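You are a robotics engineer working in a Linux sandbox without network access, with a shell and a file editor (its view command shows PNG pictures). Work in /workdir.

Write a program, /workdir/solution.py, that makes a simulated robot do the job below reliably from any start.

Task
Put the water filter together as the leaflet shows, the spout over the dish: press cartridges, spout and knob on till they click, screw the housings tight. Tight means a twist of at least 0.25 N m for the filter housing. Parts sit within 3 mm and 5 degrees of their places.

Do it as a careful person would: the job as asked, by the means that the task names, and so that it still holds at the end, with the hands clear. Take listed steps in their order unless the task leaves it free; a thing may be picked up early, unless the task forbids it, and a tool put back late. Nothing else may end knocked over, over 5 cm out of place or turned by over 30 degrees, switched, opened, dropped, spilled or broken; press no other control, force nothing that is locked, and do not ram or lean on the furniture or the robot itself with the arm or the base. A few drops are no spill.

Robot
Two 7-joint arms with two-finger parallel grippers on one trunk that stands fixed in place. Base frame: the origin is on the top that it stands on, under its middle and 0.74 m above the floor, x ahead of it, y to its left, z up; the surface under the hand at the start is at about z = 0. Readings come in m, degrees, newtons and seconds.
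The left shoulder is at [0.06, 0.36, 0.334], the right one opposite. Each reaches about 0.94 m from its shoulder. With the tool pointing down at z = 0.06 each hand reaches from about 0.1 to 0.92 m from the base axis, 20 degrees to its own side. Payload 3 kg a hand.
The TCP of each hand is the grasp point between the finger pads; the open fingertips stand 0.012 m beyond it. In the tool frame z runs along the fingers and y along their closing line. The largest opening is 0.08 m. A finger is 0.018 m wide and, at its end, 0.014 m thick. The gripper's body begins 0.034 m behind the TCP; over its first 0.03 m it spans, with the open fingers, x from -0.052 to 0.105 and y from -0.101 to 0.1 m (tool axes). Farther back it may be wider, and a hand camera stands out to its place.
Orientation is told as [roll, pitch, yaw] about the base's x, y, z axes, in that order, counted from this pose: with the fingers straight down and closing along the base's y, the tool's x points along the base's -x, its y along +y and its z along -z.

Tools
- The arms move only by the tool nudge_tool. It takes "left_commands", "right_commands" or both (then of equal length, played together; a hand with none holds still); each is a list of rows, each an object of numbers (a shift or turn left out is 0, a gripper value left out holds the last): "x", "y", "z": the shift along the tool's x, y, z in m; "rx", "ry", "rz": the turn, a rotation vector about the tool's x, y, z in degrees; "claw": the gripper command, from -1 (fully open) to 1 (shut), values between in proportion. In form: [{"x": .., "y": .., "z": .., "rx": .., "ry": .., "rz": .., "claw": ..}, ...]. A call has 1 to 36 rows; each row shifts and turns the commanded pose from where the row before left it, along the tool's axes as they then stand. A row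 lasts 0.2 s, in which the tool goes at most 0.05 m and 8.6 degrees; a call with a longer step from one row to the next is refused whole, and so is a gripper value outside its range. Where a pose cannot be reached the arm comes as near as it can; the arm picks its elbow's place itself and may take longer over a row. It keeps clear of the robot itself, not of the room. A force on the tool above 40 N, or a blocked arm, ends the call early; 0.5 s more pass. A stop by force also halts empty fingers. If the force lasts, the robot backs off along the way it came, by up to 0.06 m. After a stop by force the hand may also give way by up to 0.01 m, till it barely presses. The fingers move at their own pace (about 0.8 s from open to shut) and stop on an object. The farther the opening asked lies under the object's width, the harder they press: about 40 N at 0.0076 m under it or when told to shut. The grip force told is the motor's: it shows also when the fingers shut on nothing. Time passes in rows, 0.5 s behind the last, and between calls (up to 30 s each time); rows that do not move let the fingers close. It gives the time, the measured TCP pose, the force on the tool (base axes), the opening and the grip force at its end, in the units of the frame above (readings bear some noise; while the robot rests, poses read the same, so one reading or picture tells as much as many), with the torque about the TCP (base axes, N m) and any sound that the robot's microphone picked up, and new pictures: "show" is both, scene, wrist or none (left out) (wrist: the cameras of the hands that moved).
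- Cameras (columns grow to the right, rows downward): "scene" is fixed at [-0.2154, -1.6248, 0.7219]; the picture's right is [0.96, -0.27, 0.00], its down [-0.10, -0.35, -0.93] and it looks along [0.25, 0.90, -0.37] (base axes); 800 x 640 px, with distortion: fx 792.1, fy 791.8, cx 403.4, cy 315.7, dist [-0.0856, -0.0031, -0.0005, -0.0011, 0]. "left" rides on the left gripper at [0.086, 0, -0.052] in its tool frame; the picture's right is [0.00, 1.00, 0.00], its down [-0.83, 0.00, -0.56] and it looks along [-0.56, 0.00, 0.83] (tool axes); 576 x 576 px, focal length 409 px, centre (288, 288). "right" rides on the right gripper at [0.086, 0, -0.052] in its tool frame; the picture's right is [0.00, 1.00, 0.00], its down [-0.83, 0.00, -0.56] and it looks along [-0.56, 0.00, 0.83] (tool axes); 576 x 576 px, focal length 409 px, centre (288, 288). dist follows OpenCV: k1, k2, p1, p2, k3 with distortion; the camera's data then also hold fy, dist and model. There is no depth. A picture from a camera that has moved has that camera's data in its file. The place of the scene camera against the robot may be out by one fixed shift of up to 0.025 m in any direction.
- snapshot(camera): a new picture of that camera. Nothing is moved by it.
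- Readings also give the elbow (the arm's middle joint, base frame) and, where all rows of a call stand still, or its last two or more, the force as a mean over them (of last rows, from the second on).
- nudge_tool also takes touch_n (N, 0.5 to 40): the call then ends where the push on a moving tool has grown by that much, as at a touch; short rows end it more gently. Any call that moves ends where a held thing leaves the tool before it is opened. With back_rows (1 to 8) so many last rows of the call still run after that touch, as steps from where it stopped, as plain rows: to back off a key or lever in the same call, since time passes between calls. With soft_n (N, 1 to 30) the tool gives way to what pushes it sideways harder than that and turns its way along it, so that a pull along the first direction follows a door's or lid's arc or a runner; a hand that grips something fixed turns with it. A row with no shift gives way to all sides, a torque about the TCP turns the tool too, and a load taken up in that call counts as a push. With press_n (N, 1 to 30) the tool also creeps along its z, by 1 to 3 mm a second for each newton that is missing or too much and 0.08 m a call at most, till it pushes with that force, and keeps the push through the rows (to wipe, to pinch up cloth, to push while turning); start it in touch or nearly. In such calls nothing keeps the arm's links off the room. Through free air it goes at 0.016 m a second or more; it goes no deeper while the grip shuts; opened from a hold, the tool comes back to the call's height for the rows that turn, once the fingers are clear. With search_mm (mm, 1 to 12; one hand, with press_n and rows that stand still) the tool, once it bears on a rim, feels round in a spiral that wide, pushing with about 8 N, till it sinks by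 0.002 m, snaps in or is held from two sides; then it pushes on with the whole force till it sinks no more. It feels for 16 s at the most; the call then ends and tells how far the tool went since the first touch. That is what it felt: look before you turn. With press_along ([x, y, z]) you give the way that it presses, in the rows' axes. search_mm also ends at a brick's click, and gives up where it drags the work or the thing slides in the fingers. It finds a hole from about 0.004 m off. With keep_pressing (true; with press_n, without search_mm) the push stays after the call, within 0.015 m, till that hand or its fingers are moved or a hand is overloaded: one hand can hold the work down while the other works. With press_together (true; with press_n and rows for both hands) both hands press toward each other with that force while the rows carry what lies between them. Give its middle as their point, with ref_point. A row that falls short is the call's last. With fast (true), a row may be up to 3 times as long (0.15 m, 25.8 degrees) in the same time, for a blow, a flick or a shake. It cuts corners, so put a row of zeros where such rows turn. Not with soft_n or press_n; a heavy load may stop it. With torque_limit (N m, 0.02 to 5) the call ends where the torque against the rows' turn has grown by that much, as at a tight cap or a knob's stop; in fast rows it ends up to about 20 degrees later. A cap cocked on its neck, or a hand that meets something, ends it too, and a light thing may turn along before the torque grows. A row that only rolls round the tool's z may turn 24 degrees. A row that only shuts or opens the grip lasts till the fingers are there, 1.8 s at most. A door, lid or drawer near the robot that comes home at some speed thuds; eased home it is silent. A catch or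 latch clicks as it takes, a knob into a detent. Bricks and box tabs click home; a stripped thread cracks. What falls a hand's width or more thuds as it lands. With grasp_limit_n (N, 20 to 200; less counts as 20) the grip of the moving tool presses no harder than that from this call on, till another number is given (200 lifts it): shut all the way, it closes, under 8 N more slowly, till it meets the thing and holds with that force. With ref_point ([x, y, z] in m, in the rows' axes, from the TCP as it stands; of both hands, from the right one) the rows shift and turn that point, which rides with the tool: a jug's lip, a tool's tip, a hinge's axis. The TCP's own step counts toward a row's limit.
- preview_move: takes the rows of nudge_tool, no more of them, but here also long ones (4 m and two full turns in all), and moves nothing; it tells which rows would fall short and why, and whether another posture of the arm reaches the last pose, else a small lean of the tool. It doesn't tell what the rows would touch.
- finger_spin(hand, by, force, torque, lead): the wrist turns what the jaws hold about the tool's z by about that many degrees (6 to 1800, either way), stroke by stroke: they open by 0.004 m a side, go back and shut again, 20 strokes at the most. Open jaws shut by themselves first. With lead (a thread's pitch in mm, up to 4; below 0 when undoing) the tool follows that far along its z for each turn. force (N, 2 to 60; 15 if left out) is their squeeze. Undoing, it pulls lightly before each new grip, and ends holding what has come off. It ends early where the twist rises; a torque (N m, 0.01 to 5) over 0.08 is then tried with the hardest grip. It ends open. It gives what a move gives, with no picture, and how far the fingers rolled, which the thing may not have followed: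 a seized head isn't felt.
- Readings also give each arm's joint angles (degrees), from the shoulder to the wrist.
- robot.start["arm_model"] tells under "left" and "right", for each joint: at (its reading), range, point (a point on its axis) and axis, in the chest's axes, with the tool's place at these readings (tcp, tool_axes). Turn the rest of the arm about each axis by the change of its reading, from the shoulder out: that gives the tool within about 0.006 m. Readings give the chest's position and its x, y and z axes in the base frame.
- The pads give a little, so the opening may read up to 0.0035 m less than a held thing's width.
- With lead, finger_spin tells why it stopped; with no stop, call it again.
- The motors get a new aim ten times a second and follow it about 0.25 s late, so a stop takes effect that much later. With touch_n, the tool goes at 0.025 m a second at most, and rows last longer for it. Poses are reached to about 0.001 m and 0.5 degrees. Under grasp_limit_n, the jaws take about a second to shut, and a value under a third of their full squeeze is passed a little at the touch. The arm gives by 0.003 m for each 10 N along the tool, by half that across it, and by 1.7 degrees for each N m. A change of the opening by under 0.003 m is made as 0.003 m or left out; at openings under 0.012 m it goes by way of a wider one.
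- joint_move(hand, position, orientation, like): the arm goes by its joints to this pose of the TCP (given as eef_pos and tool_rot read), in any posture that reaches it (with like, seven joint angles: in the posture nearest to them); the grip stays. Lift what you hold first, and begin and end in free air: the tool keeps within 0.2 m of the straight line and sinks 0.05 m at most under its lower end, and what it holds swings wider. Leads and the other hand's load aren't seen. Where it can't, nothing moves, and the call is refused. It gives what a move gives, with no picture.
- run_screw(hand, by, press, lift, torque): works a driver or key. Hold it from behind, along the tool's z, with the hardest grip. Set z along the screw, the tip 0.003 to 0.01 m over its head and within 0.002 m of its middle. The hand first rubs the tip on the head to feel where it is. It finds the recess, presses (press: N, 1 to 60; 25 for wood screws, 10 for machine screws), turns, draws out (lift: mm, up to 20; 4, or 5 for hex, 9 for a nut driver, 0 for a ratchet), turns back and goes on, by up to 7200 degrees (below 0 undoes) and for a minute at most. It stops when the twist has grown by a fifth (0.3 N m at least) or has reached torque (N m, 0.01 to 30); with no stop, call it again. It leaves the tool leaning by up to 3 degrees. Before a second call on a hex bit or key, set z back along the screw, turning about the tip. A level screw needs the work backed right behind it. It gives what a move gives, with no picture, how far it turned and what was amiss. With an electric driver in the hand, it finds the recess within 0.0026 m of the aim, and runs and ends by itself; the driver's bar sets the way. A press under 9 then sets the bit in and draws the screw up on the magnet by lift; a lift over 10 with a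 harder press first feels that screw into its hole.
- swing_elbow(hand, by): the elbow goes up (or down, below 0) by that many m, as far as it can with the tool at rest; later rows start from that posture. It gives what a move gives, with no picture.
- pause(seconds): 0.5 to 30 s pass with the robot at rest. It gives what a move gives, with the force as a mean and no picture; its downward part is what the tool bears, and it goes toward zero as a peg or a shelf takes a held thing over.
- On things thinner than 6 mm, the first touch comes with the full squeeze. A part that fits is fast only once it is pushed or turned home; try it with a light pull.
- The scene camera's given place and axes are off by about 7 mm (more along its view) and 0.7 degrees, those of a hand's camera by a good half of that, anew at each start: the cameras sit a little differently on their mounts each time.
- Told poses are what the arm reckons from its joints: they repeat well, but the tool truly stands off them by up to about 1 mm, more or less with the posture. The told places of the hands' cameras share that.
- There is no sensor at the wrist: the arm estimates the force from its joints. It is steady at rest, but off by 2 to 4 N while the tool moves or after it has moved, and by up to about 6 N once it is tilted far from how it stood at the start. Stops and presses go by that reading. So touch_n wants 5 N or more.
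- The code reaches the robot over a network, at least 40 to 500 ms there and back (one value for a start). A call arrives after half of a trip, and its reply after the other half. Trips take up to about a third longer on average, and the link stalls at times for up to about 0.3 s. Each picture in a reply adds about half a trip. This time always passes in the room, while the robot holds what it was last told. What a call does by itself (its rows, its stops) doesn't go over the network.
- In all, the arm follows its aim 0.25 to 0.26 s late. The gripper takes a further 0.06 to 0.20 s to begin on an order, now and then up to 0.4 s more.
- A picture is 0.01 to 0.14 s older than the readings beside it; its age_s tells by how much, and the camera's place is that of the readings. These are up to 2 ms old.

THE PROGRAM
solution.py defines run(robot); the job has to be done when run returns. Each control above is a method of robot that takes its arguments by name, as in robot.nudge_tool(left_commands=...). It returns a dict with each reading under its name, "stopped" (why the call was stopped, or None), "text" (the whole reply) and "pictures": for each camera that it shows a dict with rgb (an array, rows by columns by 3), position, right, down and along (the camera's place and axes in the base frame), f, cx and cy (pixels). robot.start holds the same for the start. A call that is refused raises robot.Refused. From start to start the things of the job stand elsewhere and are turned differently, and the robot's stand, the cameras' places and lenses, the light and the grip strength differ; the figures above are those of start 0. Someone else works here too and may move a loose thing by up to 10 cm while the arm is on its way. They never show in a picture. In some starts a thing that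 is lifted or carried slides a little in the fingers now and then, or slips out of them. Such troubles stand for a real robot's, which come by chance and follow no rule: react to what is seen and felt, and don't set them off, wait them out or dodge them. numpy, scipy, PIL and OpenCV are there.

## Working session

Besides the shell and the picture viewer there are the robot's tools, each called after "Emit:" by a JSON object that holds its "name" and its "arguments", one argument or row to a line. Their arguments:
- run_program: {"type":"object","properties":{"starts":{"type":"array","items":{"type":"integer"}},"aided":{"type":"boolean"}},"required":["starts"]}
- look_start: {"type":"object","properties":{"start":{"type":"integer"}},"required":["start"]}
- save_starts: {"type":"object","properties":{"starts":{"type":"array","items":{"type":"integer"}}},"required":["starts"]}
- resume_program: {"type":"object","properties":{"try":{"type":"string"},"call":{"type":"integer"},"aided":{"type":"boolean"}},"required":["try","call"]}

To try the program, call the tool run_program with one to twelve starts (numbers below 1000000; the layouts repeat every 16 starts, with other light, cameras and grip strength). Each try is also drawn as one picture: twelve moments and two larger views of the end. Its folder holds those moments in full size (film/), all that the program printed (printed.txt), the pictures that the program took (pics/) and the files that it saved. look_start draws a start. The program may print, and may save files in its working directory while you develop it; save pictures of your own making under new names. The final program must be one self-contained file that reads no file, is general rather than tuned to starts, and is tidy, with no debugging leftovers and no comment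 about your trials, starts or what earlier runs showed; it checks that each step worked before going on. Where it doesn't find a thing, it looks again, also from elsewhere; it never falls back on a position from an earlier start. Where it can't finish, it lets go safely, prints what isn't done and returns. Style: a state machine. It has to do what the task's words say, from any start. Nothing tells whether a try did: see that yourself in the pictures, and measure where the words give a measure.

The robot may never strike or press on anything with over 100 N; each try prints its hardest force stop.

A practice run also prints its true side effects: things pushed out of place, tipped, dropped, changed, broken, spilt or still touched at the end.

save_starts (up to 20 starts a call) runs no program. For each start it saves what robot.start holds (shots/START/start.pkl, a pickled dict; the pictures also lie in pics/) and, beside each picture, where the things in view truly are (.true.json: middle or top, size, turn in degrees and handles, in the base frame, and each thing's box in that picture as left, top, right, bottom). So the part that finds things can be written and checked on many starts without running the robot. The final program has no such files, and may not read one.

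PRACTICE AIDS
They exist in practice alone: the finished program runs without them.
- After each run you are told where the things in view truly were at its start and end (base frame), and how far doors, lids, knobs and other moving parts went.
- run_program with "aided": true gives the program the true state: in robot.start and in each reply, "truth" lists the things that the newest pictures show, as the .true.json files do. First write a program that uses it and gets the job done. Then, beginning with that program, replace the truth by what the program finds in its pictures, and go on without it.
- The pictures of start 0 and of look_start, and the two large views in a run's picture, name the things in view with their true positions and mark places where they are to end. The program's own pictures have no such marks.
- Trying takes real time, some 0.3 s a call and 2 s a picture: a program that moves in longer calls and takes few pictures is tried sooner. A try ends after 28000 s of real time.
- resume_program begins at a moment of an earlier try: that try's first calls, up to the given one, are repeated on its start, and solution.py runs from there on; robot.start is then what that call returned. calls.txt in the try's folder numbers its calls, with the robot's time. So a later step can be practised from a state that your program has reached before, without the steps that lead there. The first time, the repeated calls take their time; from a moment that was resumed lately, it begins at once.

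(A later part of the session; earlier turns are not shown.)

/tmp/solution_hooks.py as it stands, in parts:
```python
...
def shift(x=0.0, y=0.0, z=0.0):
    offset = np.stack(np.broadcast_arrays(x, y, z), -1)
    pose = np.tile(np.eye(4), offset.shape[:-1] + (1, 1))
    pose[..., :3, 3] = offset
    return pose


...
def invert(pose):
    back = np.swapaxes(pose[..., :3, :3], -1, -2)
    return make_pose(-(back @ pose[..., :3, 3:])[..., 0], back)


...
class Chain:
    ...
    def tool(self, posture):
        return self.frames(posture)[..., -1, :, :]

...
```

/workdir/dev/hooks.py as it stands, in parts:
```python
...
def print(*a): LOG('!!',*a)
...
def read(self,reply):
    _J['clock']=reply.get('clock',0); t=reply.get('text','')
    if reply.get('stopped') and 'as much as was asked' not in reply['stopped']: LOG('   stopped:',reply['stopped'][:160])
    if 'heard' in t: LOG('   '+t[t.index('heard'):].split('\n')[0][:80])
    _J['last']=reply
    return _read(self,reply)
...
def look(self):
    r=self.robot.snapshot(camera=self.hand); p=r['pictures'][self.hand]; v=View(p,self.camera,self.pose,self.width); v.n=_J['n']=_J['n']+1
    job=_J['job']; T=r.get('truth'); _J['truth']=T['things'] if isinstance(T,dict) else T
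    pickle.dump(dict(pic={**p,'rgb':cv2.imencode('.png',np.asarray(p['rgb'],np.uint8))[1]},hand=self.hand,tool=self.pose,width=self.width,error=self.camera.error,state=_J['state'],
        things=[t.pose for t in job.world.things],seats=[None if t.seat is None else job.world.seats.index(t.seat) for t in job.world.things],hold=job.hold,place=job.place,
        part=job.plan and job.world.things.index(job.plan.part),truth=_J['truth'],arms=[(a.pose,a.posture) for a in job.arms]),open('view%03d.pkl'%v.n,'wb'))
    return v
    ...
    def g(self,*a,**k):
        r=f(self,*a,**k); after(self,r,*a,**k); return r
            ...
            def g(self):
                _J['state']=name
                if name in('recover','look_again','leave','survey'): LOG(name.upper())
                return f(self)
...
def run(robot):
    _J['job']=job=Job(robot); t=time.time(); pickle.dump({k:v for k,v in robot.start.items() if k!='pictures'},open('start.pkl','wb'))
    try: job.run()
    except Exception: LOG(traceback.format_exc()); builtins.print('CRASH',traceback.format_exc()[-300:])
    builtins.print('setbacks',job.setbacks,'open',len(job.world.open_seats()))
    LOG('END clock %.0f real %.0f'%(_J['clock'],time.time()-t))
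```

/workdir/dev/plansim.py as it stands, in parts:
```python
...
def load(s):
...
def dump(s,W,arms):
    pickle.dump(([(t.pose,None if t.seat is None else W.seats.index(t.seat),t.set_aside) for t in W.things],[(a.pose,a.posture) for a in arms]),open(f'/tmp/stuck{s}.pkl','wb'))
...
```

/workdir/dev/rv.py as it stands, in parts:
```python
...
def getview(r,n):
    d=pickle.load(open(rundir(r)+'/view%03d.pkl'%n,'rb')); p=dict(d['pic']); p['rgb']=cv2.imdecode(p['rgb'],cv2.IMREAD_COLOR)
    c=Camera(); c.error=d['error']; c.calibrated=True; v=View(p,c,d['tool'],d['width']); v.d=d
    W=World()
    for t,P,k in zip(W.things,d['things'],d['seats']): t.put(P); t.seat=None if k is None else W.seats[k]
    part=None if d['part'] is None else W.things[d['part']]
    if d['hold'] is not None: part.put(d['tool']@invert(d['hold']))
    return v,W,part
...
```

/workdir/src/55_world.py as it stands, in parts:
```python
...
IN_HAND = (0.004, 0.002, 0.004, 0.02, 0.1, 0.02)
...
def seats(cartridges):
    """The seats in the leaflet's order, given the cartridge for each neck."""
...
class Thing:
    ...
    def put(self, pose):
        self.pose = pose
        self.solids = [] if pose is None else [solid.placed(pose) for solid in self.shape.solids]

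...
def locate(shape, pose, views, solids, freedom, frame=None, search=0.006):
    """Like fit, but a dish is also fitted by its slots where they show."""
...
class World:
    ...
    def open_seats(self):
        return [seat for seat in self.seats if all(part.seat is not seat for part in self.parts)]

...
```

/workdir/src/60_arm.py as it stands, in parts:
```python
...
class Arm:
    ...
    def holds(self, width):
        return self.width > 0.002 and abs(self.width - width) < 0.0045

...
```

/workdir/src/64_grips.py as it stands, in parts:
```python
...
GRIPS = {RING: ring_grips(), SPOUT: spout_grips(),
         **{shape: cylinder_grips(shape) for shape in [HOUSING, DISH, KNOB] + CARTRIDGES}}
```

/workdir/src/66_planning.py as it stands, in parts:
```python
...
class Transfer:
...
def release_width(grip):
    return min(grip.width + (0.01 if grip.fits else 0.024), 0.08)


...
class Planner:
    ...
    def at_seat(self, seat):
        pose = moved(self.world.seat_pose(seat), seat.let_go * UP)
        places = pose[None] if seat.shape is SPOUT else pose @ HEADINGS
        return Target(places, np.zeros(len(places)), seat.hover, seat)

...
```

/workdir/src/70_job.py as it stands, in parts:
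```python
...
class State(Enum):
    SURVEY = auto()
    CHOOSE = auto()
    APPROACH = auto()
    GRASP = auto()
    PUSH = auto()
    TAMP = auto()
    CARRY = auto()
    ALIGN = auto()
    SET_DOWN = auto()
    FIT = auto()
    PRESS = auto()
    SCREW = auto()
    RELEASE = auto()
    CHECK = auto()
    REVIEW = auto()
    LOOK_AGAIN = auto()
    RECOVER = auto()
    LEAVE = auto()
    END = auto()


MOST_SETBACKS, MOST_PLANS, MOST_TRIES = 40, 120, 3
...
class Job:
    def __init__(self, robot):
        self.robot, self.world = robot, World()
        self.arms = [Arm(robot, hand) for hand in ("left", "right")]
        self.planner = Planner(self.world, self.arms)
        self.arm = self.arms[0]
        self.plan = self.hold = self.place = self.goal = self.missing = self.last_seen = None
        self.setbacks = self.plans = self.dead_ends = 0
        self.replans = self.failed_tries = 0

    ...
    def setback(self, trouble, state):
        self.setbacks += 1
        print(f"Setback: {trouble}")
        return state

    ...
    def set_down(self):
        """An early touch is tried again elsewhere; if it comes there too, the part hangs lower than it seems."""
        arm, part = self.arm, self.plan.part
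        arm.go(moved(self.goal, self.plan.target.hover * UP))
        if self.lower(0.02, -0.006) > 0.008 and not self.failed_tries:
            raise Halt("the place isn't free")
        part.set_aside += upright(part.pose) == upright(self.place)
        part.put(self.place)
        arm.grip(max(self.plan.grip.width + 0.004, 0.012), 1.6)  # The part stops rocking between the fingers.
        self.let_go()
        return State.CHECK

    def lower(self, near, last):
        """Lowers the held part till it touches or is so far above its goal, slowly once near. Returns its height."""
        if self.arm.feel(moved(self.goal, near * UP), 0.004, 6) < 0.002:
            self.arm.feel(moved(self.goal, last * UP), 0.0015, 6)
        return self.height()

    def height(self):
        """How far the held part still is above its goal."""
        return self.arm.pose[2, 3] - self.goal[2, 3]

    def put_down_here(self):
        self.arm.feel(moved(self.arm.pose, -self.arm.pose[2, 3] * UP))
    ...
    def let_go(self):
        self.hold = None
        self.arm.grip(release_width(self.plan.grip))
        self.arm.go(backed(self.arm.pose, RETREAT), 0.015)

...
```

```bash
cd /workdir && python3 - <<'P'
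import glob,re
n=0
for f in sorted(glob.glob('runs/0[3-7]*/log.txt')):
    for blk in open(f).read().split('PLAN ')[1:]:
        L=blk.split('\n')
        if 'cartridge' not in L[0] or 'grip' not in L[0]: continue
        n+=1
        m=re.findall(r'fit \w+ d\((\S+) (\S+) (\S+)\).*truth-fit \((\S+) (\S+) (\S+)\)',blk)
        if m and max(abs(float(x)) for x in m[0])>7:
            hs=re.findall(r'press \S+ .*?h (\S+)',blk)
            ev=[l[12:48] for l in L if l.startswith('!!')]
            print(f[5:-8],L[0].split(' ',1)[1].split(' at')[0],L[0].split('grip')[1],m[0],hs[:5],'pop' if 'pop' in blk else '',ev[:2])
print(n)
P
grep -n "CARTRIDGES" src/*.py | cut -c1-170 | head -20
```

```text
030_start15 left white cartridge  z52 tilt 0 -> seat ('1.2', '0.1', '1.6', '0.8', '0.3', '-17.1') ['21.8', '21.0', '20.8', '17.1']  []
031_start38 left green cartridge  z30 tilt 60 -> up ('0.0', '0.0', '0.0', '0.2', '-8.4', '-35.1') []  ["the place isn't free"]
032_start53 left green cartridge  z52 tilt 0 -> seat ('-0.5', '-0.4', '0.3', '-0.7', '0.4', '-19.2') ['19.6', '19.6', '19.5', '17.7']  []
034_start117 right white cartridge  z52 tilt 0 -> seat ('-0.2', '0.4', '0.3', '0.3', '1.0', '-18.2') ['21.8', '21.7', '21.5', '18.3']  []
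035_start80 right white cartridge  z69 tilt 60 -> up ('-0.9', '-0.2', '-0.8', '-10.4', '6.2', '-11.0') []  ["the place isn't free", "the white cartridge isn't where it w"]
035_start80 right white cartridge  z52 tilt 0 -> seat ('-3.1', '-0.3', '11.2', '-0.1', '0.4', '-7.3') ['15.5', '12.4', '10.7', '7.4']  []
035_start81 left green cartridge  z52 tilt 0 -> seat ('-0.2', '-0.4', '0.8', '1.4', '0.7', '-18.3') ['21.7', '21.7', '19.2']  []
035_start87 left black cartridge  z52 tilt 0 -> seat ('-0.3', '0.1', '1.2', '0.5', '0.3', '-17.2') ['21.3', '20.8', '17.2']  []
036_start105 left green cartridge  z52 tilt 0 -> seat ('-1.2', '0.7', '0.7', '0.5', '0.9', '-18.6') ['22.7', '22.6', '22.3', '21.2', '21.0']  ["the green cartridge doesn't click"]
039_start122 right black cartridge  z30 tilt 60 -> up ('-0.0', '-0.0', '-0.0', '2.4', '4.7', '-33.7') []  ["the place isn't free"]
039_start126 right green cartridge  z52 tilt 0 -> seat ('-0.5', '-0.5', '0.5', '-1.5', '-0.9', '-18.2') ['21.3', '21.0', '20.7', '20.2', '20.1']  ["the green cartridge doesn't click"]
039_start127 left black cartridge  z52 tilt 0 -> seat ('0.7', '0.1', '1.8', '-0.4', '0.7', '-16.7') ['21.0', '21.0', '20.9', '17.1']  []
039_start127 left white cartridge  z52 tilt 0 -> seat ('1.0', '-0.0', '1.6', '-0.7', '-1.0', '-36.0') ['35.5', '35.4', '35.2']  []
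039_start129 left black cartridge  z52 tilt 0 -> seat ('0.1', '-0.4', '2.6', '0.3', '0.4', '-16.4') ['20.5', '20.4', '16.9']  []
039_start130 left white cartridge  z52 tilt 0 -> seat ('-0.3', '0.0', '4.7', '-0.8', '0.6', '-29.8') ['30.5']  []
041_start143 right green cartridge  z52 tilt 0 -> seat ('-0.3', '0.1', '0.6', '0.2', '-0.6', '-18.6') ['22.3', '22.3', '22.2', '22.2', '22.0']  ["the green cartridge doesn't click"]
041_start147 left white cartridge  z69 tilt 48 -> up ('-4.2', '-0.8', '9.1', '-11.5', '-15.4', '-7.0') []  ["the place isn't free"]
042_start152 left green cartridge  z52 tilt 0 -> seat ('-0.5', '0.7', '0.7', '-0.5', '-0.7', '-18.7') ['22.1', '22.1', '22.0', '18.0']  []
042_start155 left white cartridge  z52 tilt 0 -> seat ('1.0', '-0.4', '0.7', '0.2', '0.4', '-17.8') ['22.7', '21.5', '17.8']  []
042_start158 right white cartridge  z52 tilt 0 -> seat ('1.4', '-0.7', '-4.6', '-0.4', '-2.2', '-12.6') ['1.4', '0.9', '-0.1', '-0.4', '-1.3']  ["the white cartridge doesn't click", "the white cartridge doesn't click"]
044_start166 right green cartridge  z52 tilt 0 -> seat ('1.0', '-0.3', '3.0', '-0.4', '0.5', '-15.8') ['19.6', '19.6', '16.5']  []
044_start170 right black cartridge  z52 tilt 0 -> seat ('-1.6', '-0.0', '2.4', '-0.3', '-0.1', '-16.5') ['19.1', '18.8', '17.2']  []
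044_start173 left black cartridge  z52 tilt 0 -> seat ('0.2', '-0.4', '1.3', '0.8', '0.5', '-17.3') ['21.1', '20.8', '20.6', '17.7']  []
044_start173 left green cartridge  z52 tilt 0 -> seat ('0.4', '0.0', '0.1', '0.8', '0.7', '-17.9') ['20.3', '19.0']  []
045_start157 left green cartridge  z52 tilt 0 -> seat ('-0.5', '0.6', '0.8', '-0.9', '-0.8', '-18.1') ['22.3', '22.2', '18.5'] pop ["the green cartridge doesn't stay on ", 'no green cartridge is found']
045_start176 left white cartridge  z42 tilt 120 -> lie ('-5.4', '0.7', '8.9', '-0.5', '-1.3', '-3.2') []  []
050_start206 left green cartridge  z52 tilt 0 -> seat ('-1.5', '-0.3', '1.3', '0.6', '0.6', '-17.5') ['21.6', '21.5', '21.4', '18.5']  []
050_start206 right black cartridge  z52 tilt 0 -> seat ('-1.1', '-0.7', '2.6', '-1.0', '-0.3', '-16.7') ['20.7', '20.5', '16.7']  []
050_start220 right black cartridge  z52 tilt 0 -> seat ('-0.2', '-0.3', '1.7', '0.3', '-0.9', '-16.7') ['20.2', '20.1', '16.9']  []
050_start222 left white cartridge  z69 tilt 48 -> up ('-13.1', '1.8', '7.0', '-18.1', '11.8', '-13.3') []  ['the white cartridge has slid in the ', "the place isn't free"]
051_start219 left green cartridge  z52 tilt 0 -> up ('1.1', '1.0', '1.1', '-0.2', '0.8', '-17.3') []  ["the place isn't free"]
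051_start226 right black cartridge  z52 tilt 0 -> seat ('-0.3', '0.0', '2.4', '-0.6', '-0.3', '-16.3') ['21.9', '20.7', '16.7']  []
051_start227 left black cartridge  z52 tilt 0 -> seat ('-0.7', '-0.0', '1.9', '0.2', '0.8', '-16.9') ['21.2', '21.1', '21.1', '17.0']  []
051_start228 right white cartridge  z55 tilt 90 -> lie ('-6.7', '-0.4', '13.7', '4.8', '-5.4', '2.8') []  ['the white cartridge has slid in the ', "the place isn't free"]
051_start228 right white cartridge  z52 tilt 0 -> seat ('-0.7', '-0.5', '1.9', '0.0', '-1.5', '-17.0') ['21.7', '21.6', '17.4'] pop ["the white cartridge doesn't stay on ", 'there is no way to the black cartrid']
051_start228 right white cartridge  z30 tilt 90 -> lie ('0.3', '-0.3', '9.1', '-1.0', '1.1', '-8.9') []  ['the white cartridge has slid in the ']
059_start244 right green cartridge  z52 tilt 0 -> seat ('-0.0', '-0.5', '0.6', '0.6', '-0.2', '-17.9') ['21.9', '21.9', '18.2']  []
059_start246 right white cartridge  z52 tilt 0 -> seat ('-0.4', '-0.2', '1.2', '-0.3', '-0.4', '-17.7') ['21.8', '21.7', '21.5', '21.4', '21.2']  ["the white cartridge doesn't click"]
060_start252 left green cartridge  z52 tilt 0 -> seat ('-0.0', '0.3', '1.1', '-0.2', '0.3', '-17.1') ['21.0', '18.3']  []
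060_start255 left green cartridge  z52 tilt 0 -> seat ('0.6', '0.2', '0.1', '-0.2', '0.4', '-19.5') ['21.6', '21.5', '18.8']  []
060_start258 left green cartridge  z52 tilt 0 -> seat ('-0.8', '0.2', '0.8', '-0.4', '0.6', '-17.9') ['21.9', '19.8', '18.8']  []
1428
src/45_shapes.py:207:CARTRIDGES = [Round(f"{colour} cartridge", colour, chamfered(0.0171, 0.085, 0.0008, 0.0006),
src/55_world.py:180:        self.parts = [Thing(shape) for shape in [RING] * 3 + [HOUSING] * 3 + [KNOB] + CARTRIDGES + [DISH, SPOUT]]
src/55_world.py:182:        self.seats = seats(CARTRIDGES)
src/55_world.py:261:        if found[0][1] < 0.85 and abs(pose[2, 2]) < 0.3 and thing.shape in CARTRIDGES + [HOUSING, DISH]:
src/55_world.py:263:            if thing.shape not in CARTRIDGES:
src/55_world.py:336:        order = max(itertools.permutations(CARTRIDGES), key=lambda shapes: sum(
src/55_world.py:388:        if part.shape in CARTRIDGES:
src/64_grips.py:91:         **{shape: cylinder_grips(shape) for shape in [HOUSING, DISH, KNOB] + CARTRIDGES}}
src/70_job.py:338:        entered = self.height() < seat.entered or seat.shape in CARTRIDGES and self.failed_tries > 0
```

```bash
cd /workdir && python3 - <<'P'
import json,glob,os,numpy as np
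P=sorted(glob.glob('runs/074_start323/pics/*.json'),key=lambda f:int(os.path.basename(f).split('_')[0]))[3:]
S=[l.split() for l in open('runs/074_start323/calls.txt') if 'snapshot' in l]
for i,(f,s) in enumerate(zip(P,S)):
    if 1400<float(s[1])<1600:
        d=json.load(open(f)); print(i,s[0],s[1],os.path.basename(f),np.round(d['position'],2),np.round(d['along'],2))
P
awk '$2>1470 && $2<1560' runs/074_start323/calls.txt | awk '{printf "%s@%s %s; ",$1,$2,$4}'; grep -n "^BRISK\|GENTLE\|^LEVELS" src/*.py | cut -c1-200 | head
```

```text
109 640 1413.7 697_left.json [0.24 0.34 0.19] [-0.21 -0.38 -0.9 ]
110 647 1425.2 704_left.json [0.41 0.31 0.17] [-0.22 -0.38 -0.9 ]
111 654 1437.5 711_left.json [0.43 0.35 0.16] [-0.21 -0.38 -0.9 ]
112 664 1454.5 721_left.json [0.39 0.29 0.18] [-0.04 -0.07 -1.  ]
113 671 1468.6 729_left.json [0.48 0.29 0.07] [-0.96 -0.26  0.07]
114 678 1480.9 736_left.json [0.52 0.31 0.06] [-0.96 -0.26  0.09]
115 691 1504.5 749_right.json [0.33 0.21 0.21] [ 0.39  0.4  -0.83]
116 702 1520.7 760_right.json [0.37 0.07 0.33] [ 0.15  0.25 -0.96]
117 706 1530.0 764_right.json [0.52 0.33 0.28] [-0.28 -0.49 -0.83]
118 709 1535.6 767_right.json [0.59 0.06 0.28] [-0.49  0.28 -0.83]
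119 713 1544.9 771_right.json [0.26 0.26 0.28] [ 0.48 -0.28 -0.83]
120 719 1560.1 778_left.json [0.54 0.52 0.5 ] [ 0.    0.01 -1.  ]
121 721 1563.6 780_left.json [0.4  0.52 0.48] [ 0.43  0.08 -0.9 ]
122 723 1566.9 782_left.json [0.3  0.62 0.5 ] [-0.11 -0.09 -0.99]
123 725 1569.6 784_left.json [0.45 0.36 0.52] [ 0.01  0.   -1.  ]
124 727 1571.5 786_left.json [0.38 0.22 0.5 ] [-0.3   0.05 -0.95]
125 729 1574.2 788_left.json [0.27 0.08 0.48] [-0. -0. -1.]
126 731 1576.3 790_left.json [0.42 0.06 0.52] [ 0. -0. -1.]
127 733 1579.6 792_left.json [ 0.38 -0.1   0.5 ] [-0.  0. -1.]
128 735 1582.5 794_left.json [0.4 0.  0.5] [ 0. -0. -1.]
129 740 1594.0 799_right.json [ 0.54 -0.52  0.5 ] [-0. -0. -1.]
130 742 1597.5 801_right.json [ 0.4  -0.52  0.48] [ 0.43 -0.08 -0.9 ]
673@1471.3 nudge_tool; 674@1475.3 nudge_tool; 675@1477.9 nudge_tool; 676@1479.1 nudge_tool; 677@1480.9 nudge_tool; 678@1480.9 snapshot; 679@1481.7 preview_move; 680@1484.3 nudge_tool; 681@1486.4 joint_move; 682@1489.2 joint_move; 683@1491.2 joint_move; 684@1491.3 preview_move; 685@1492.5 nudge_tool; 686@1493.7 nudge_tool; 687@1493.7 preview_move; 688@1501.5 nudge_tool; 689@1504.3 nudge_tool; 690@1504.4 preview_move; 691@1504.5 snapshot; 692@1505.7 nudge_tool; 693@1508.6 nudge_tool; 694@1510.3 nudge_tool; 695@1512.4 nudge_tool; 696@1512.5 preview_move; 697@1515.6 nudge_tool; 698@1517.4 nudge_tool; 699@1518.1 nudge_tool; 700@1518.4 preview_move; 701@1520.6 nudge_tool; 702@1520.7 snapshot; 703@1521.0 preview_move; 704@1528.8 nudge_tool; 705@1530.0 nudge_tool; 706@1530.0 snapshot; 707@1530.3 preview_move; 708@1535.5 nudge_tool; 709@1535.6 snapshot; 710@1535.9 preview_move; 711@1543.7 nudge_tool; 712@1544.8 nudge_tool; 713@1544.9 snapshot; 714@1546.0 preview_move; 715@1553.8 nudge_tool; 716@1556.3 nudge_tool; 717@1557.5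 nudge_tool; src/60_arm.py:9:BRISK, GENTLE = 0.048, 0.024
src/62_routes.py:4:LEVELS = (0.0, 0.16, 0.21, 0.26, 0.33, 0.43)
src/70_job.py:253:                arm.follow(route, self.goal, step=GENTLE)
```

```bash
cd /workdir && sed -n 1,150p src/62_routes.py
```

```text
# ---------------------------------------------------------------------------
# Routes: up, round the shoulder and down again, as low as is safe.
# ---------------------------------------------------------------------------
LEVELS = (0.0, 0.16, 0.21, 0.26, 0.33, 0.43)
APPROACH, RETREAT = 0.06, 0.05


@dataclass
class Route:
    """Legs are rows of poses. A posture between two legs is taken by a move of the joints."""
    legs: list
    posture: np.ndarray
    cost: float
    hop: np.ndarray = None


def backed(tool, distance):
    return tool @ shift(z=-distance)


def raised(pose, level):
    return moved(pose, np.maximum(0.0, level - pose[..., 2, 3:]) * UP)


def in_the_open(pose, level):
    """The pose raised to the level, and drawn away from a shoulder that it is near and from the trunk."""
    wrist = (origin(pose) - 0.1 * pose[..., :3, 2]) * [1, 1, 0]
    away = from_column(wrist)
    aside = np.maximum(0.0, 0.3 - length(away))[..., None] * unit(unit(away) + [0.5, 0, 0])
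    forward = np.maximum(0.0, 0.18 - length(wrist + aside))[..., None] * [1, 0, 0]
    return moved(raised(pose, level), aside + 2 * forward)


def heading_and_lean(pose):
    rotation = Rotation.from_matrix((pose @ TOOL_DOWN)[:3, :3])
    heading = 2 * math.atan2(*rotation.as_quat()[2:])
    return heading, (Rotation.from_rotvec(-heading * UP) * rotation).as_rotvec()


def arc(start, end, centre, swing, count):
    """Poses that go round the centre while the tool's heading changes by the swing."""
    share = np.linspace(0, 1, count + 1)[1:]
    first, last = (complex(*(origin(pose) - centre)[:2]) for pose in (start, end))
    radius, angle = abs(first) + share * (abs(last) - abs(first)), np.angle(first) + share * np.angle(last / first)
    (heading, lean), (_, last_lean) = heading_and_lean(start), heading_and_lean(end)
    leans = Rotation.from_rotvec(lean + share[:, None] * (last_lean - lean)).as_matrix()
    places = shift(centre[0] + radius * np.cos(angle), centre[1] + radius * np.sin(angle),
                   start[2, 3] + share * (end[2, 3] - start[2, 3]))
    return places @ spin(2, heading + share * swing) @ make_pose(np.zeros((count, 3)), leans) @ TOOL_DOWN


def straight(start, end, count):
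    return moved(start, np.linspace(0, 1, count + 1)[1:, None] * (origin(end) - origin(start)))


def detours(pose):
    """The shifts that a way from this pose may begin with: none, or out from under the shoulders."""
    if pose[0, 3] > 0.3 or pose[2, 3] > 0.25:
        return [np.zeros(3)]
    ahead = unit([0.4, 0, 0] - origin(pose) * [1, 1, 0])
    return [distance * ahead + rise * UP for distance, rise in ((0, 0), (0.08, 0.015), (0.15, 0.03), (0.1, 0.12))]


def way_up(pose, level, detour):
    """Eleven poses from this one up into the open."""
    corner = moved(pose, detour)
    return np.concatenate([[pose], straight(pose, corner, 3), straight(corner, in_the_open(corner, level), 7)])


def thinned(poses):
    """As few of the poses behind the first as the longest rows allow."""
    kept = [poses[0]]
    for before, pose, following in zip(poses, poses[1:], poses[2:]):
        bends = length(unit(origin(following) - origin(pose)) - unit(origin(pose) - origin(before))) > 0.3
        if bends or differ(kept[-1], following, 0.046, 8):
            kept.append(pose)
    return polyline(kept + [poses[-1]], 0.047, 8.2)


def follow_clear(arm, posture, paths, balls, solids, margins, wanted=-1.0):
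    """Follows each path from the posture.

    Returns the postures and a cost: infinite where the arm leaves its range or comes
    nearer to the solids than the margins, else growing as it comes nearer than is wanted.
    """
    postures = arm.chain.follow(np.broadcast_to(posture, paths.shape[:-3] + (7,)), paths)
    slack = arm.chain.slack(postures).min(-1)
    good = (slack > min(3.0, arm.chain.slack(np.asarray(posture)).min() - 1)) & (postures[..., 3].max(-1) < -0.5)
    good &= ~near_body(paths[:, 2:]).any(-1)
    costs = np.full(len(paths), np.inf)
    if good.any():
        gaps = clearance(solids, carry_balls(paths[good], balls)).min(-1)
        link_gaps = clearance(solids, arm.link_balls(postures[good])).min(-1)
        clear = (gaps > margins) & (link_gaps > np.minimum(link_gaps[:, :1] - 0.005, 0))
        costs[good] = np.where(clear, 60 * np.maximum(wanted - np.minimum(gaps, link_gaps), 0), np.inf).sum(-1)
    return postures, costs


def find_route(arm, start, posture, entry, end, balls, solids):
    """A way from the start to the entry from which the arm can go on straight to the end, or None."""
    shortest = wrap(heading_and_lean(entry)[0] - heading_and_lean(start)[0])
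    first_gap = clearance(solids, carry_balls(start, balls)).min()
    levels = [level for level in LEVELS if level == 0 or level > min(start[2, 3], entry[2, 3])]
    onward = np.concatenate([straight(entry, end, 3), straight(end, backed(end, RETREAT), 2)])
    sidesteps = list(itertools.product(detours(start), detours(entry)))
    swings = shortest, shortest - math.copysign(2 * np.pi, shortest)
    for group, swing in itertools.product(filter(None, (sidesteps[:1], sidesteps[1:])), swings):
        choices = [(level, *pair) for level in levels for pair in group]
        count = 3 + math.ceil(max(abs(swing) / 0.12, length(origin(entry) - origin(start)) / 0.025,
                                  length(turn_between(start, entry)) / 0.1))
        ends = [(way_up(start, level, out), way_up(entry, level, back)) for level, out, back in choices]
        paths = np.array([[*up[1:], *arc(up[-1], down[-1], arm.chain.shoulder, swing, count), *down[-2::-1], *onward]
                          for up, down in ends])
        margins = np.repeat([min(first_gap, 0) - 0.002, 0.002, 0, -1], [10, count, 10, 5])
        wanted = np.repeat([-1, 0.02, -1], [10, count, 15])
        postures, costs = follow_clear(arm, posture, paths, balls, solids, margins, wanted)
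        costs += arm.chain.strain(postures[:, -5:]).max(1) + 0.15 * abs(swing)
        costs += [2 * (level + length(out) + length(back)) for level, out, back in choices]
        best = costs.argmin()
        if np.isfinite(costs[best]):
            return Route([thinned(np.concatenate([[start], paths[best, :-5]]))], postures[best, -3], costs[best])
    return None


def find_hop(arm, start, posture, entry, end, balls, solids):
    """A way that takes the best posture for the end high above the table, or None."""
    first_gap = clearance(solids, carry_balls(start, balls)).min()
    ups = np.stack([way_up(start, level, detour) for level in LEVELS[:-3:-1] for detour in detours(start)])
    rises, blocked = follow_clear(arm, posture, ups[:, 1:], balls, solids, min(first_gap, 0) - 0.002)
    if blocked.all():
        return None
    up, risen = ups[blocked.argmin()], rises[blocked.argmin(), -1]
    postures = arm.chain.solve(end)
    clear = clearance(solids, arm.link_balls(np.nan_to_num(postures))).min(-1) > 0
    strains = np.where(clear, arm.chain.strain(postures), np.inf)
    best = np.argsort(strains)[:min(12, np.isfinite(strains).sum())]
    for detour in detours(entry) if len(best) else ():
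        down = way_up(entry, LEVELS[-1], detour)
        back = np.concatenate([[end, backed(end, RETREAT), end], straight(end, entry, 3), down[1:]])
        margins = np.repeat([-1, 0], [6, 10])
        tops, blocked = follow_clear(arm, postures[best], np.stack([back] * len(best)), balls, solids, margins)
        for i in np.flatnonzero(blocked == 0):
            swing = np.linspace(risen, tops[i, -1], 24)
            tools = arm.chain.tool(swing)
            gaps = clearance(solids, np.concatenate([carry_balls(tools, balls), arm.link_balls(swing)[:, 4:]], 1))
            if gaps.min() > 0.025 and not near_body(tools).any():
                return Route([thinned(up), thinned(down[::-1])], postures[best[i]], strains[best[i]] + 2, tops[i, -1])
    return None
```

```bash
cd /workdir && grep -n "^class \|^@dataclass" -A0 src/66_planning.py | head -20; sed -n '/^class Target/,/^def /p' src/66_planning.py | head -70; grep -n "def fallbacks" -A22 src/66_planning.py; grep -n "def placings" -A32 src/66_planning.py; grep -n "def carry_route" -A22 src/66_planning.py; sed -n 44,61p src/60_arm.py; grep -n "^def locate" -A16 src/*.py | cut -c1-170
```

```text
9:@dataclass
10:class Target:
--
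18:@dataclass
19:class Transfer:
--
30:@dataclass
31:class Push:
--
40:@dataclass
41:class Tamp:
--
159:class Planner:
class Target:
    """The poses at which a part may be let go, their costs, and from how far above it is lowered."""
    places: np.ndarray
    costs: np.ndarray
    hover: float
    seat: Seat = None


@dataclass
class Transfer:
    arm: Arm
    part: Thing
    tool: np.ndarray
    grip: Grip
    opening: float
    target: Target
    route: Route
    onward: Route


@dataclass
class Push:
    arm: Arm
    part: Thing
    tool: np.ndarray
    offset: np.ndarray
    route: Route
    opening: float = 0.0


@dataclass
class Tamp:
    arm: Arm
    part: Thing
    tool: np.ndarray
    seat: Seat
    route: Route
    opening: float = STRADDLE


def grip_frames(part):
274:    def fallbacks(self, part, solids):
275-        """For a part that can't be brought to its target: the open table, then the place that it came from."""
276-        yield self.on_table(part, [(UPRIGHT, 0)] + [(lie, 1) for lie, _ in part.shape.lies], 0.07, solids)
277-        yield Target(part.pose[None], np.zeros(1), 0.035)
278-
279-    def at_seat(self, seat):
280-        pose = moved(self.world.seat_pose(seat), seat.let_go * UP)
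281-        places = pose[None] if seat.shape is SPOUT else pose @ HEADINGS
282-        return Target(places, np.zeros(len(places)), seat.hover, seat)
283-
284-    def taken(self, part, target, without):
285-        """Whether another loose part lies in the way down to the seat."""
286-        solids = [solid for other in self.world.loose() if other not in (part, *without) for solid in other.solids]
287-        poses = moved(target.places[0], np.linspace(-target.seat.let_go, target.hover, 8)[:, None] * UP)
288-        return clearance(solids, carry_balls(poses, part.shape.balls)).min() < 0
289-
290-    # How to hold it at both ends.
291-
292-    def picks(self, part, grips, solids):
293-        """The grips that the hand has room for, as arrays: grip's index, tool's pose, opening, cost."""
294-        poses = grip_frames(part)
295-        lifted = carry_balls(moved(part.pose, np.arange(0.006, 0.06, 0.006)[:, None] * UP), part.shape.balls)
296-        over = [solid for solid in solids if solid not in self.world.rest.solids]
310:    def placings(self, arm, part, hold, grip, target, solids):
311-        """The cost of each of the target's places for a part that is held so (the tool's pose in its frame)."""
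312-        tools = target.places @ hold
313-        costs = target.costs + self.bad_luck(arm, tools) + np.where(tools[:, 2, 2] < 0.1, 0, np.inf)
314-        costs += np.where(grip.stands | (target.places[:, 2, 2] < 0.8), 0, np.inf)
315-        costs += 8 * np.maximum(tools[:, 2, 2] + 0.5, 0) * (part.shape is not SPOUT)
316-        for width, offsets in ((grip.width, from_above(target.hover)), (release_width(grip), backing_off())):
317-            live = np.isfinite(costs)
318-            costs[live] += tightness(hand_balls(width), tools[live], solids, offsets)
319-        if target.seat and part.shape is HOUSING:
320-            costs += tightness(hand_balls(grip.width + 0.008), tools, solids, from_above(0.02)).max()
321-        return arm_costs(arm, tools, costs, solids)
322-
323-    def carry_route(self, arm, part, hold, grip, target, costs, solids, start=None, posture=None):
324-        """The best place for the held part and the route there, or None."""
325-        tools = target.places @ hold
326-        balls = np.vstack([hand_balls(grip.width), carry_balls(invert(hold), part.shape.balls)])
327-        now = arm.pose if start is None else start
328-        costs = costs + 0.3 * length(turn_between(now, tools))
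329-        found = []
330-        for i in cheapest(costs, 10):
331-            route = self.route(arm, moved(tools[i], target.hover * UP), tools[i], balls, solids, start, posture, True)
332-            if route is not None:
333-                found.append((costs[i] + route.cost, target.places[i], route))
334-                if len(found) > 2 or found[-1][0] < 2 * costs[i] + 1:
335-                    break
336-        return min(found, key=lambda entry: entry[0])[1:] if found else None
337-
338-    def transfer(self, part, target, without, routed=True, limit=np.inf):
339-        """The best way to bring the part to the target, or None. Unless routed, tells only whether there is room."""
340-        solids = self.solids(part, *without)
341-        grips = [grip for grip in GRIPS[part.shape] if grip.fits or not target.seat]
342-        picks = self.picks(part, grips, solids)
323:    def carry_route(self, arm, part, hold, grip, target, costs, solids, start=None, posture=None):
324-        """The best place for the held part and the route there, or None."""
325-        tools = target.places @ hold
326-        balls = np.vstack([hand_balls(grip.width), carry_balls(invert(hold), part.shape.balls)])
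327-        now = arm.pose if start is None else start
328-        costs = costs + 0.3 * length(turn_between(now, tools))
329-        found = []
330-        for i in cheapest(costs, 10):
331-            route = self.route(arm, moved(tools[i], target.hover * UP), tools[i], balls, solids, start, posture, True)
332-            if route is not None:
333-                found.append((costs[i] + route.cost, target.places[i], route))
334-                if len(found) > 2 or found[-1][0] < 2 * costs[i] + 1:
335-                    break
336-        return min(found, key=lambda entry: entry[0])[1:] if found else None
337-
338-    def transfer(self, part, target, without, routed=True, limit=np.inf):
339-        """The best way to bring the part to the target, or None. Unless routed, tells only whether there is room."""
340-        solids = self.solids(part, *without)
341-        grips = [grip for grip in GRIPS[part.shape] if grip.fits or not target.seat]
342-        picks = self.picks(part, grips, solids)
343-        if not picks or not len(target.places) or target.seat and self.taken(part, target, without):
344-            return None
345-        indices, tools, openings, costs = picks

class Arm:
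    def __init__(self, robot, hand):
        self.robot, self.hand, self.side = robot, hand, 1 if hand == "left" else -1
        self.chain = Chain(robot.start["arm_model"][hand], np.array(robot.start["chest position"]))
        self.camera, self.clicked, self.stuck = Camera(), False, False
        self.park = shift(0.25, 0.72 * self.side, 0.46) @ turn(2, 50 * self.side) @ TOOL_DOWN
        self.read(robot.start)

    def read(self, reply):
        rotation = Rotation.from_euler("xyz", reply[f"{self.hand}_tool_rot"], degrees=True).as_matrix()
        self.pose = make_pose(reply[f"{self.hand}_eef_pos"], rotation) @ TOOL_DOWN
        self.posture = self.chain.posture(np.array(reply[f"{self.hand}_joint angles"]))
        self.width = reply[f"{self.hand}_width"]
        heard = reply.get("text", "").partition("heard:")[2].partition("\n")[0]
        if "snap" in heard or "pop" in heard:
            self.clicked = heard.rfind("snap") > heard.rfind("pop")
        return reply
src/55_world.py:165:def locate(shape, pose, views, solids, freedom, frame=None, search=0.006):
src/55_world.py-166-    """Like fit, but a dish is also fitted by its slots where they show."""
src/55_world.py-167-    found = [fit(shape, pose, views, solids, freedom, frame, search)]
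src/55_world.py-168-    for view in views[:3] if shape is DISH else ():
src/55_world.py-169-        score, offset, heading = match_grille(view, pose)
src/55_world.py-170-        if score > 0.5:
src/55_world.py-171-            slotted, support = fit(GRILLE, pose @ offset @ heading, views, solids, freedom, frame, 0.0015)
src/55_world.py-172-            found.append((slotted @ invert(heading), support))
src/55_world.py-173-            break
src/55_world.py-174-    return max(found, key=lambda entry: entry[1] - 0.15 * (entry is found[0]))
src/55_world.py-175-
src/55_world.py-176-
src/55_world.py-177-class World:
src/55_world.py-178-    def __init__(self):
src/55_world.py-179-        self.base, self.leaflet, self.rest = Thing(BASE), Thing(LEAFLET), Thing(REST)
src/55_world.py-180-        self.parts = [Thing(shape) for shape in [RING] * 3 + [HOUSING] * 3 + [KNOB] + CARTRIDGES + [DISH, SPOUT]]
src/55_world.py-181-        self.things = [self.base, self.leaflet, self.rest] + self.parts
```

```bash
cd /workdir && cat > dev/cling.py <<'P'
# support of a part on a finger in the check views
import sys; sys.path.insert(0,'/workdir/dev')
from rv import *
import re,collections
def score(v,shape,tool,width,hold,gw):
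    gap=(width-gw)/2
    return max(locate(shape,tool@shift(y=s*gap)@invert(hold),[v],[],IN_HAND,tool)[1] for s in(-1,1))
out=collections.defaultdict(list)
for d in sorted(glob.glob('/workdir/runs/0[456]*'))[int(sys.argv[1])::2]:
    fs=sorted(glob.glob(d+'/view*.pkl')); prev=None
    for f in fs:
        D=pickle.load(open(f,'rb'))
        if D['state']=='check' and prev and prev['state']=='align' and prev['hold'] is not None:
            v,W,part=getview(os.path.basename(d),int(f[-7:-4]))
            out[part.shape.name.split()[-1]].append((round(score(v,part.shape,D['tool'],D['width'],prev['hold'],prev['width']),2),os.path.basename(d),f[-7:-4]))
        prev=D
for k,l in out.items(): l.sort(reverse=True); print(k,len(l),l[:4])
P
time (OMP_NUM_THREADS=1 python3 dev/cling.py 0 > /tmp/a.txt 2>&1 & OMP_NUM_THREADS=1 python3 dev/cling.py 1 > /tmp/b.txt 2>&1; wait); cat /tmp/a.txt /tmp/b.txt
```

```text
ring 155 [(np.float32(0.15), '065_start280', '030'), (np.float32(0.15), '044_start171', '026'), (np.float32(0.14), '050_start225', '029'), (np.float32(0.14), '044_start167', '026')]
housing 350 [(np.float32(0.45), '040_start138', '032'), (np.float32(0.44), '060_start251', '045'), (np.float32(0.42), '042_start155', '038'), (np.float32(0.42), '041_start143', '099')]
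cartridge 373 [(np.float32(0.73), '059_start246', '044'), (np.float32(0.72), '041_start141', '041'), (np.float32(0.71), '060_start245', '051'), (np.float32(0.71), '042_start155', '052')]
dish 49 [(np.float32(0.52), '042_start153', '077'), (np.float32(0.37), '050_start225', '074'), (np.float32(0.32), '065_start276', '084'), (np.float32(0.31), '041_start145', '074')]
spout 127 [(np.float32(0.79), '041_start141', '080'), (np.float32(0.62), '042_start161', '109'), (np.float32(0.6), '060_start253', '097'), (np.float32(0.58), '050_start225', '083')]
knob 67 [(np.float32(0.27), '065_start280', '125'), (np.float32(0.16), '059_start238', '141'), (np.float32(0.13), '051_start227', '097'), (np.float32(0.12), '060_start251', '114')]
ring 159 [(np.float32(0.17), '061_start257', '029'), (np.float32(0.16), '059_start243', '035'), (np.float32(0.16), '041_start148', '029'), (np.float32(0.14), '060_start248', '029')]
spout 116 [(np.float32(0.51), '041_start142', '083'), (np.float32(0.47), '065_start281', '086'), (np.float32(0.47), '044_start172', '029'), (np.float32(0.46), '061_start257', '083')]
cartridge 373 [(np.float32(0.98), '051_start228', '085'), (np.float32(0.79), '059_start243', '056'), (np.float32(0.78), '041_start144', '047'), (np.float32(0.76), '043_start164', '044')]
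housing 343 [(np.float32(0.54), '041_start148', '038'), (np.float32(0.43), '051_start234', '055'), (np.float32(0.43), '044_start170', '032'), (np.float32(0.37), '050_start220', '076')]
dish 56 [(np.float32(0.55), '043_start164', '096'), (np.float32(0.39), '065_start271', '080'), (np.float32(0.37), '042_start154', '104'), (np.float32(0.35), '065_start281', '077')]
knob 53 [(np.float32(0.23), '060_start248', '136'), (np.float32(0.2), '051_start232', '097'), (np.float32(0.18), '065_start277', '112'), (np.float32(0.17), '044_start174', '120')]
real	0m42.497s
user	1m15.534s
sys	0m3.226s
```

```bash
cd /workdir && python3 - <<'P'
p='src/70_job.py'; s=open(p).read()
def sub(a,b):
    global s
    assert s.count(a)==1,a; s=s.replace(a,b)
sub('''    RELEASE = auto()
''','''    RELEASE = auto()
    FEEL_EMPTY = auto()
''')
sub('''        self.let_go()
        return State.CHECK

    def lower(''','''        self.let_go()
        return State.FEEL_EMPTY

    def lower(''')
sub('''        self.let_go()
        return State.CHECK

    def check(''','''        self.let_go()
        return State.FEEL_EMPTY

    def feel_empty(self):
        """Makes sure that the part has left the hand. One that clings to a finger is put down on the table again."""
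        arm, plan = self.arm, self.plan
        arm.grip(0)
        if not arm.holds(plan.grip.width):
            arm.grip(release_width(plan.grip))
            return State.CHECK
        self.hold, self.failed_tries, plan.part.seat, arm.clicked = plan.grip.tool, MOST_TRIES, None, False
        return self.setback(f"the {plan.part.shape.name} clings to a finger", State.CARRY)

    def check(''')
open(p,'w').write(s)
P
sed -n 395,408p runs/051_start228/calls.txt; tail -12 dev/hooks.py | cut -c1-200; grep -n "def grip" -A4 src/60_arm.py; grep -n "class Grip" -A12 src/64_grips.py
cat > dev/x_cling.py <<'P'
def run(robot):
    st=pickle.load(open('/workdir/runs/051_start228/start.pkl','rb'))
    class R:
        def __getattr__(s,k): return getattr(robot,k)
    r=R(); r.start={**st,**robot.nudge_tool(right_commands=[{}])}
    _J['job']=job=Job(r); W=job.world; pickle.dump({k:v for k,v in r.start.items() if k!='pictures'},open('start.pkl','wb'))
    D=pickle.load(open('/workdir/runs/051_start228/view084.pkl','rb'))
    for t,p,k in zip(W.things,D['things'],D['seats']): t.put(p); t.seat=None if k is None else W.seats[k]
    errs={'right':D['error'],'left':pickle.load(open('/workdir/runs/051_start228/view091.pkl','rb'))['error']}
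    for a in job.arms: a.camera.error=errs[a.hand]; a.camera.calibrated=True
    part=W.things[D['part']]; job.arm=arm=job.arms[1]
    grip=min(GRIPS[part.shape],key=lambda g: np.abs(g.tool-D['hold']).sum())
    seat=[s for s in W.seats if s.shape is part.shape][0]
    job.plan=Transfer(arm,part,arm.pose,grip,0.05,job.planner.at_seat(seat),None,None)
    job.hold,job.place=D['hold'],D['place']; job.goal=job.place@job.hold
    first=[True]; sv=job.survey
    def survey():
        if first: first.clear(); return State.ALIGN
        return State.END
    job.survey=survey
    ch=job.choose
    job.choose=lambda: State.END if part.seat else ch()
    job.run(); builtins.print('setbacks',job.setbacks,'open',len(W.open_seats()),_J['clock'])
P
bash dev/build.sh dev/x_cling.py
```

```text
395 891.8 s preview_move
396 896.6 s nudge_tool
397 897.0 s snapshot
398 898.6 s nudge_tool
399 900.5 s nudge_tool
400 909.8 s nudge_tool
401 912.2 s nudge_tool
402 913.3 s nudge_tool
403 915.7 s nudge_tool
404 916.8 s nudge_tool
405 918.7 s nudge_tool
406 920.7 s nudge_tool
407 921.0 s snapshot
408 921.7 s preview_move
            def g(self):
                _J['state']=name
                if name in('recover','look_again','leave','survey'): LOG(name.upper())
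                return f(self)
            return g
        setattr(Job,_s.name.lower(),_mk(_s.name.lower(),getattr(Job,_s.name.lower())))
def run(robot):
    _J['job']=job=Job(robot); t=time.time(); pickle.dump({k:v for k,v in robot.start.items() if k!='pictures'},open('start.pkl','wb'))
    try: job.run()
    except Exception: LOG(traceback.format_exc()); builtins.print('CRASH',traceback.format_exc()[-300:])
    builtins.print('setbacks',job.setbacks,'open',len(job.world.open_seats()))
    LOG('END clock %.0f real %.0f'%(_J['clock'],time.time()-t))
144:    def grip(self, width, seconds=0.2):
145-        """Opens or shuts the fingers, and waits so long."""
146-        self.nudge([{"claw": float(np.clip(1 - width / 0.04, -1, 1))}] + [{}] * round(seconds / 0.2))
147-
148-    def holds(self, width):
5:class Grip:
6-    """The tool's pose in the part's frame, the width it holds, and whether the part can be fitted or stood up so."""
7-    tool: np.ndarray
8-    width: float
9-    cost: float
10-    fits: bool = False
11-    stands: bool = True
12-
13-    @property
14-    def openings(self):
15-        return min(self.width + 0.022, 0.08), self.width + 0.009
16-
17-
```

Emit:
{"name": "resume_program", "arguments": {
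  "try": "051_start228",
  "call": 396,
  "aided": true
}}

```text
start 228: the program ran to its end; ended at 1278 s after 239 calls; force stops 4, the hardest at 40 N; side effects: wf sediment is still touched; picture: runs/075_start228/film.png
truly, at the start (base frame, m): seal ring middle [0.455, 0.068, 0.004], turned 106.0 degrees; seal ring middle [0.076, -0.098, 0.004], turned -83.0 degrees; drip dish middle [0.197, -0.262, 0.01], turned -144.0 degrees; sediment cartridge middle [0.055, 0.145, 0.017], turned 159.0 degrees; filter housing middle [0.509, 0.282, 0.028], turned -11.0 degrees; carbon cartridge middle [0.368, 0.273, 0.017], turned 86.0 degrees; filter housing middle [0.242, 0.378, 0.028], turned -42.0 degrees; mineral cartridge middle [0.215, 0.109, 0.017], turned -16.0 degrees; filter housing middle [0.254, 0.257, 0.028], turned 151.0 degrees; spout middle [0.071, -0.201, 0.009], turned -19.0 degrees; leaflet middle [0.621, -0.026, 0.133], turned -88.0 degrees
truly, at the end (base frame, m): seal ring middle [0.367, 0.035, 0.034], turned 108.0 degrees; seal ring middle [0.368, -0.051, 0.034], turned -17.0 degrees; seal ring middle [0.368, 0.121, 0.034], turned 68.0 degrees; drip dish middle [0.197, -0.262, 0.01], turned -144.0 degrees; sediment cartridge middle [0.255, -0.715, 0.435], turned -90.0 degrees; filter housing middle [0.474, 0.453, 0.028], turned -60.0 degrees; carbon cartridge middle [0.714, 0.242, 0.017], turned 5.0 degrees; filter housing middle [0.242, 0.378, 0.028], turned -42.0 degrees; mineral cartridge middle [0.368, -0.05, 0.073], turned 46.0 degrees; filter housing middle [0.254, 0.257, 0.028], turned 151.0 degrees; spout middle [0.071, -0.201, 0.009], turned -19.0 degrees
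setbacks 21 open 8 1277.5
```

```bash
cd /workdir; cut -c1-170 runs/075_start228/log.txt | head -50; grep -c clings runs/075_start228/log.txt
```

```text
   v1 fit white d(-0.3 -0.6 1.8) rot[0 0 0] sup 1.00 truth-fit (-0.2 -1.1 -17.1)
   feel off (0.0 0.1 3.0)
   stopped: stopped in row 8 (right hand): it sank and bears again, or is held from two sides; the commanded pose is now the measured one
   press 10 {'search_mm': 4} h 21.7  touch: [-0.0018, 0.002, -0.0055]
   press 15  h 21.4 
   heard: snap
   press 22  h 17.6 
   heard: pop
   width 0.0328
!! Setback: the white cartridge clings to a finger
   (v2 in feel_empty)
   v3 fit white d(-0.9 -0.5 5.3) rot[ 0 -2  0] sup 0.73 truth-fit (-0.0 -2.3 -13.4)
   stopped: stopped in row 7 (right hand): the force on the tool passed its limit at 40 N (the readings are from after the stop); the commanded pose is now the measured o
   feel off (-0.5 0.0 20.0)
   width 0.0328
!! Setback: the white cartridge clings to a finger
   (v4 in feel_empty)
   v5 fit white d(0.2 -0.7 5.3) rot[ 0 -5  0] sup 0.76 truth-fit (-0.1 -0.4 -13.4)
   feel off (-0.1 0.5 20.3)
   width 0.0328
!! Setback: the white cartridge clings to a finger
   (v6 in feel_empty)
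   v7 fit white d(-1.0 -0.7 5.2) rot[ 0 -3  0] sup 0.75 truth-fit (-0.6 -1.8 -13.6)
   stopped: stopped in row 6 (right hand): the force on the tool passed its limit at 40 N (the readings are from after the stop); the commanded pose is now the measured o
   feel off (-0.4 -0.1 20.4)
   width 0.0328
!! Setback: the white cartridge clings to a finger
   (v8 in feel_empty)
   v9 fit white d(-1.0 -0.8 5.5) rot[ 0 -3  0] sup 0.69 truth-fit (-0.5 -1.9 -13.4)
   stopped: stopped in row 7 (right hand): the force on the tool passed its limit at 40 N (the readings are from after the stop); the commanded pose is now the measured o
   feel off (0.3 0.6 20.0)
   width 0.0328
!! Setback: the white cartridge clings to a finger
   (v10 in feel_empty)
   v11 fit white d(-1.0 -0.8 3.9) rot[ 0 -2  0] sup 0.89 truth-fit (-0.4 -1.4 -14.2)
   feel off (0.5 0.7 21.4)
   width 0.0328
!! Setback: the white cartridge clings to a finger
   (v12 in feel_empty)
   v13 fit white d(-0.6 -0.7 4.1) rot[ 0 -2  0] sup 0.88 truth-fit (0.0 -1.0 -15.0)
   feel off (0.8 0.6 21.3)
   width 0.0328
!! Setback: the white cartridge clings to a finger
   (v14 in feel_empty)
   v15 fit white d(-1.0 -0.8 4.2) rot[ 0 -2  0] sup 0.91 truth-fit (-0.8 -1.7 -14.3)
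   feel off (0.3 0.8 21.0)
   width 0.0328
!! Setback: the white cartridge clings to a finger
   (v16 in feel_empty)
   v17 fit white d(-1.2 -0.9 4.8) rot[ 0 -3  0] sup 0.80 truth-fit (0.2 -1.9 -13.9)
21
```

```bash
cd /workdir && cat > solution.py <<'P'
import numpy as np
def run(robot):
    def N(tag,rows,**k):
        r=robot.nudge_tool(right_commands=rows,show='wrist',**k); T=r['truth']; T=T['things'] if isinstance(T,dict) else T
        c=[np.round(t['centre'],3).tolist() for t in T if 'sediment' in t['name']]
        off=not c or np.linalg.norm(np.array(c[0])-r['right_eef_pos'])>0.06
        print(tag,round(r['clock']),np.round(r['right_eef_pos'],3).tolist(),c,r['stopped'],'OFF' if off else '')
        return off
    Z=[{}]*2
    N('up',[{'z':-0.02}]*3+Z)
    N('open',[{'claw':-1}]+Z*2)
    for rep in range(2):
        for k in 'zyx':
            a=-0.06 if k=='z' else 0.06
            if N('fast '+k,[{k:a},{k:-a}]*8+Z,fast=True): return
        for k in ('rz','ry','rx'):
            if N('fast '+k,[{k:20},{k:-20}]*8+Z,fast=True): return
    N('up',[{'z':-0.04}]*4+Z)
    for rep in range(6):
        if N('far',[{'x':0.045}]*5+[{'x':-0.045}]*10+[{'x':0.045}]*5+[{'y':0.045}]*3+[{'y':-0.045}]*6+[{'y':0.045}]*3+Z): return
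P
```

```text
(no output)
```

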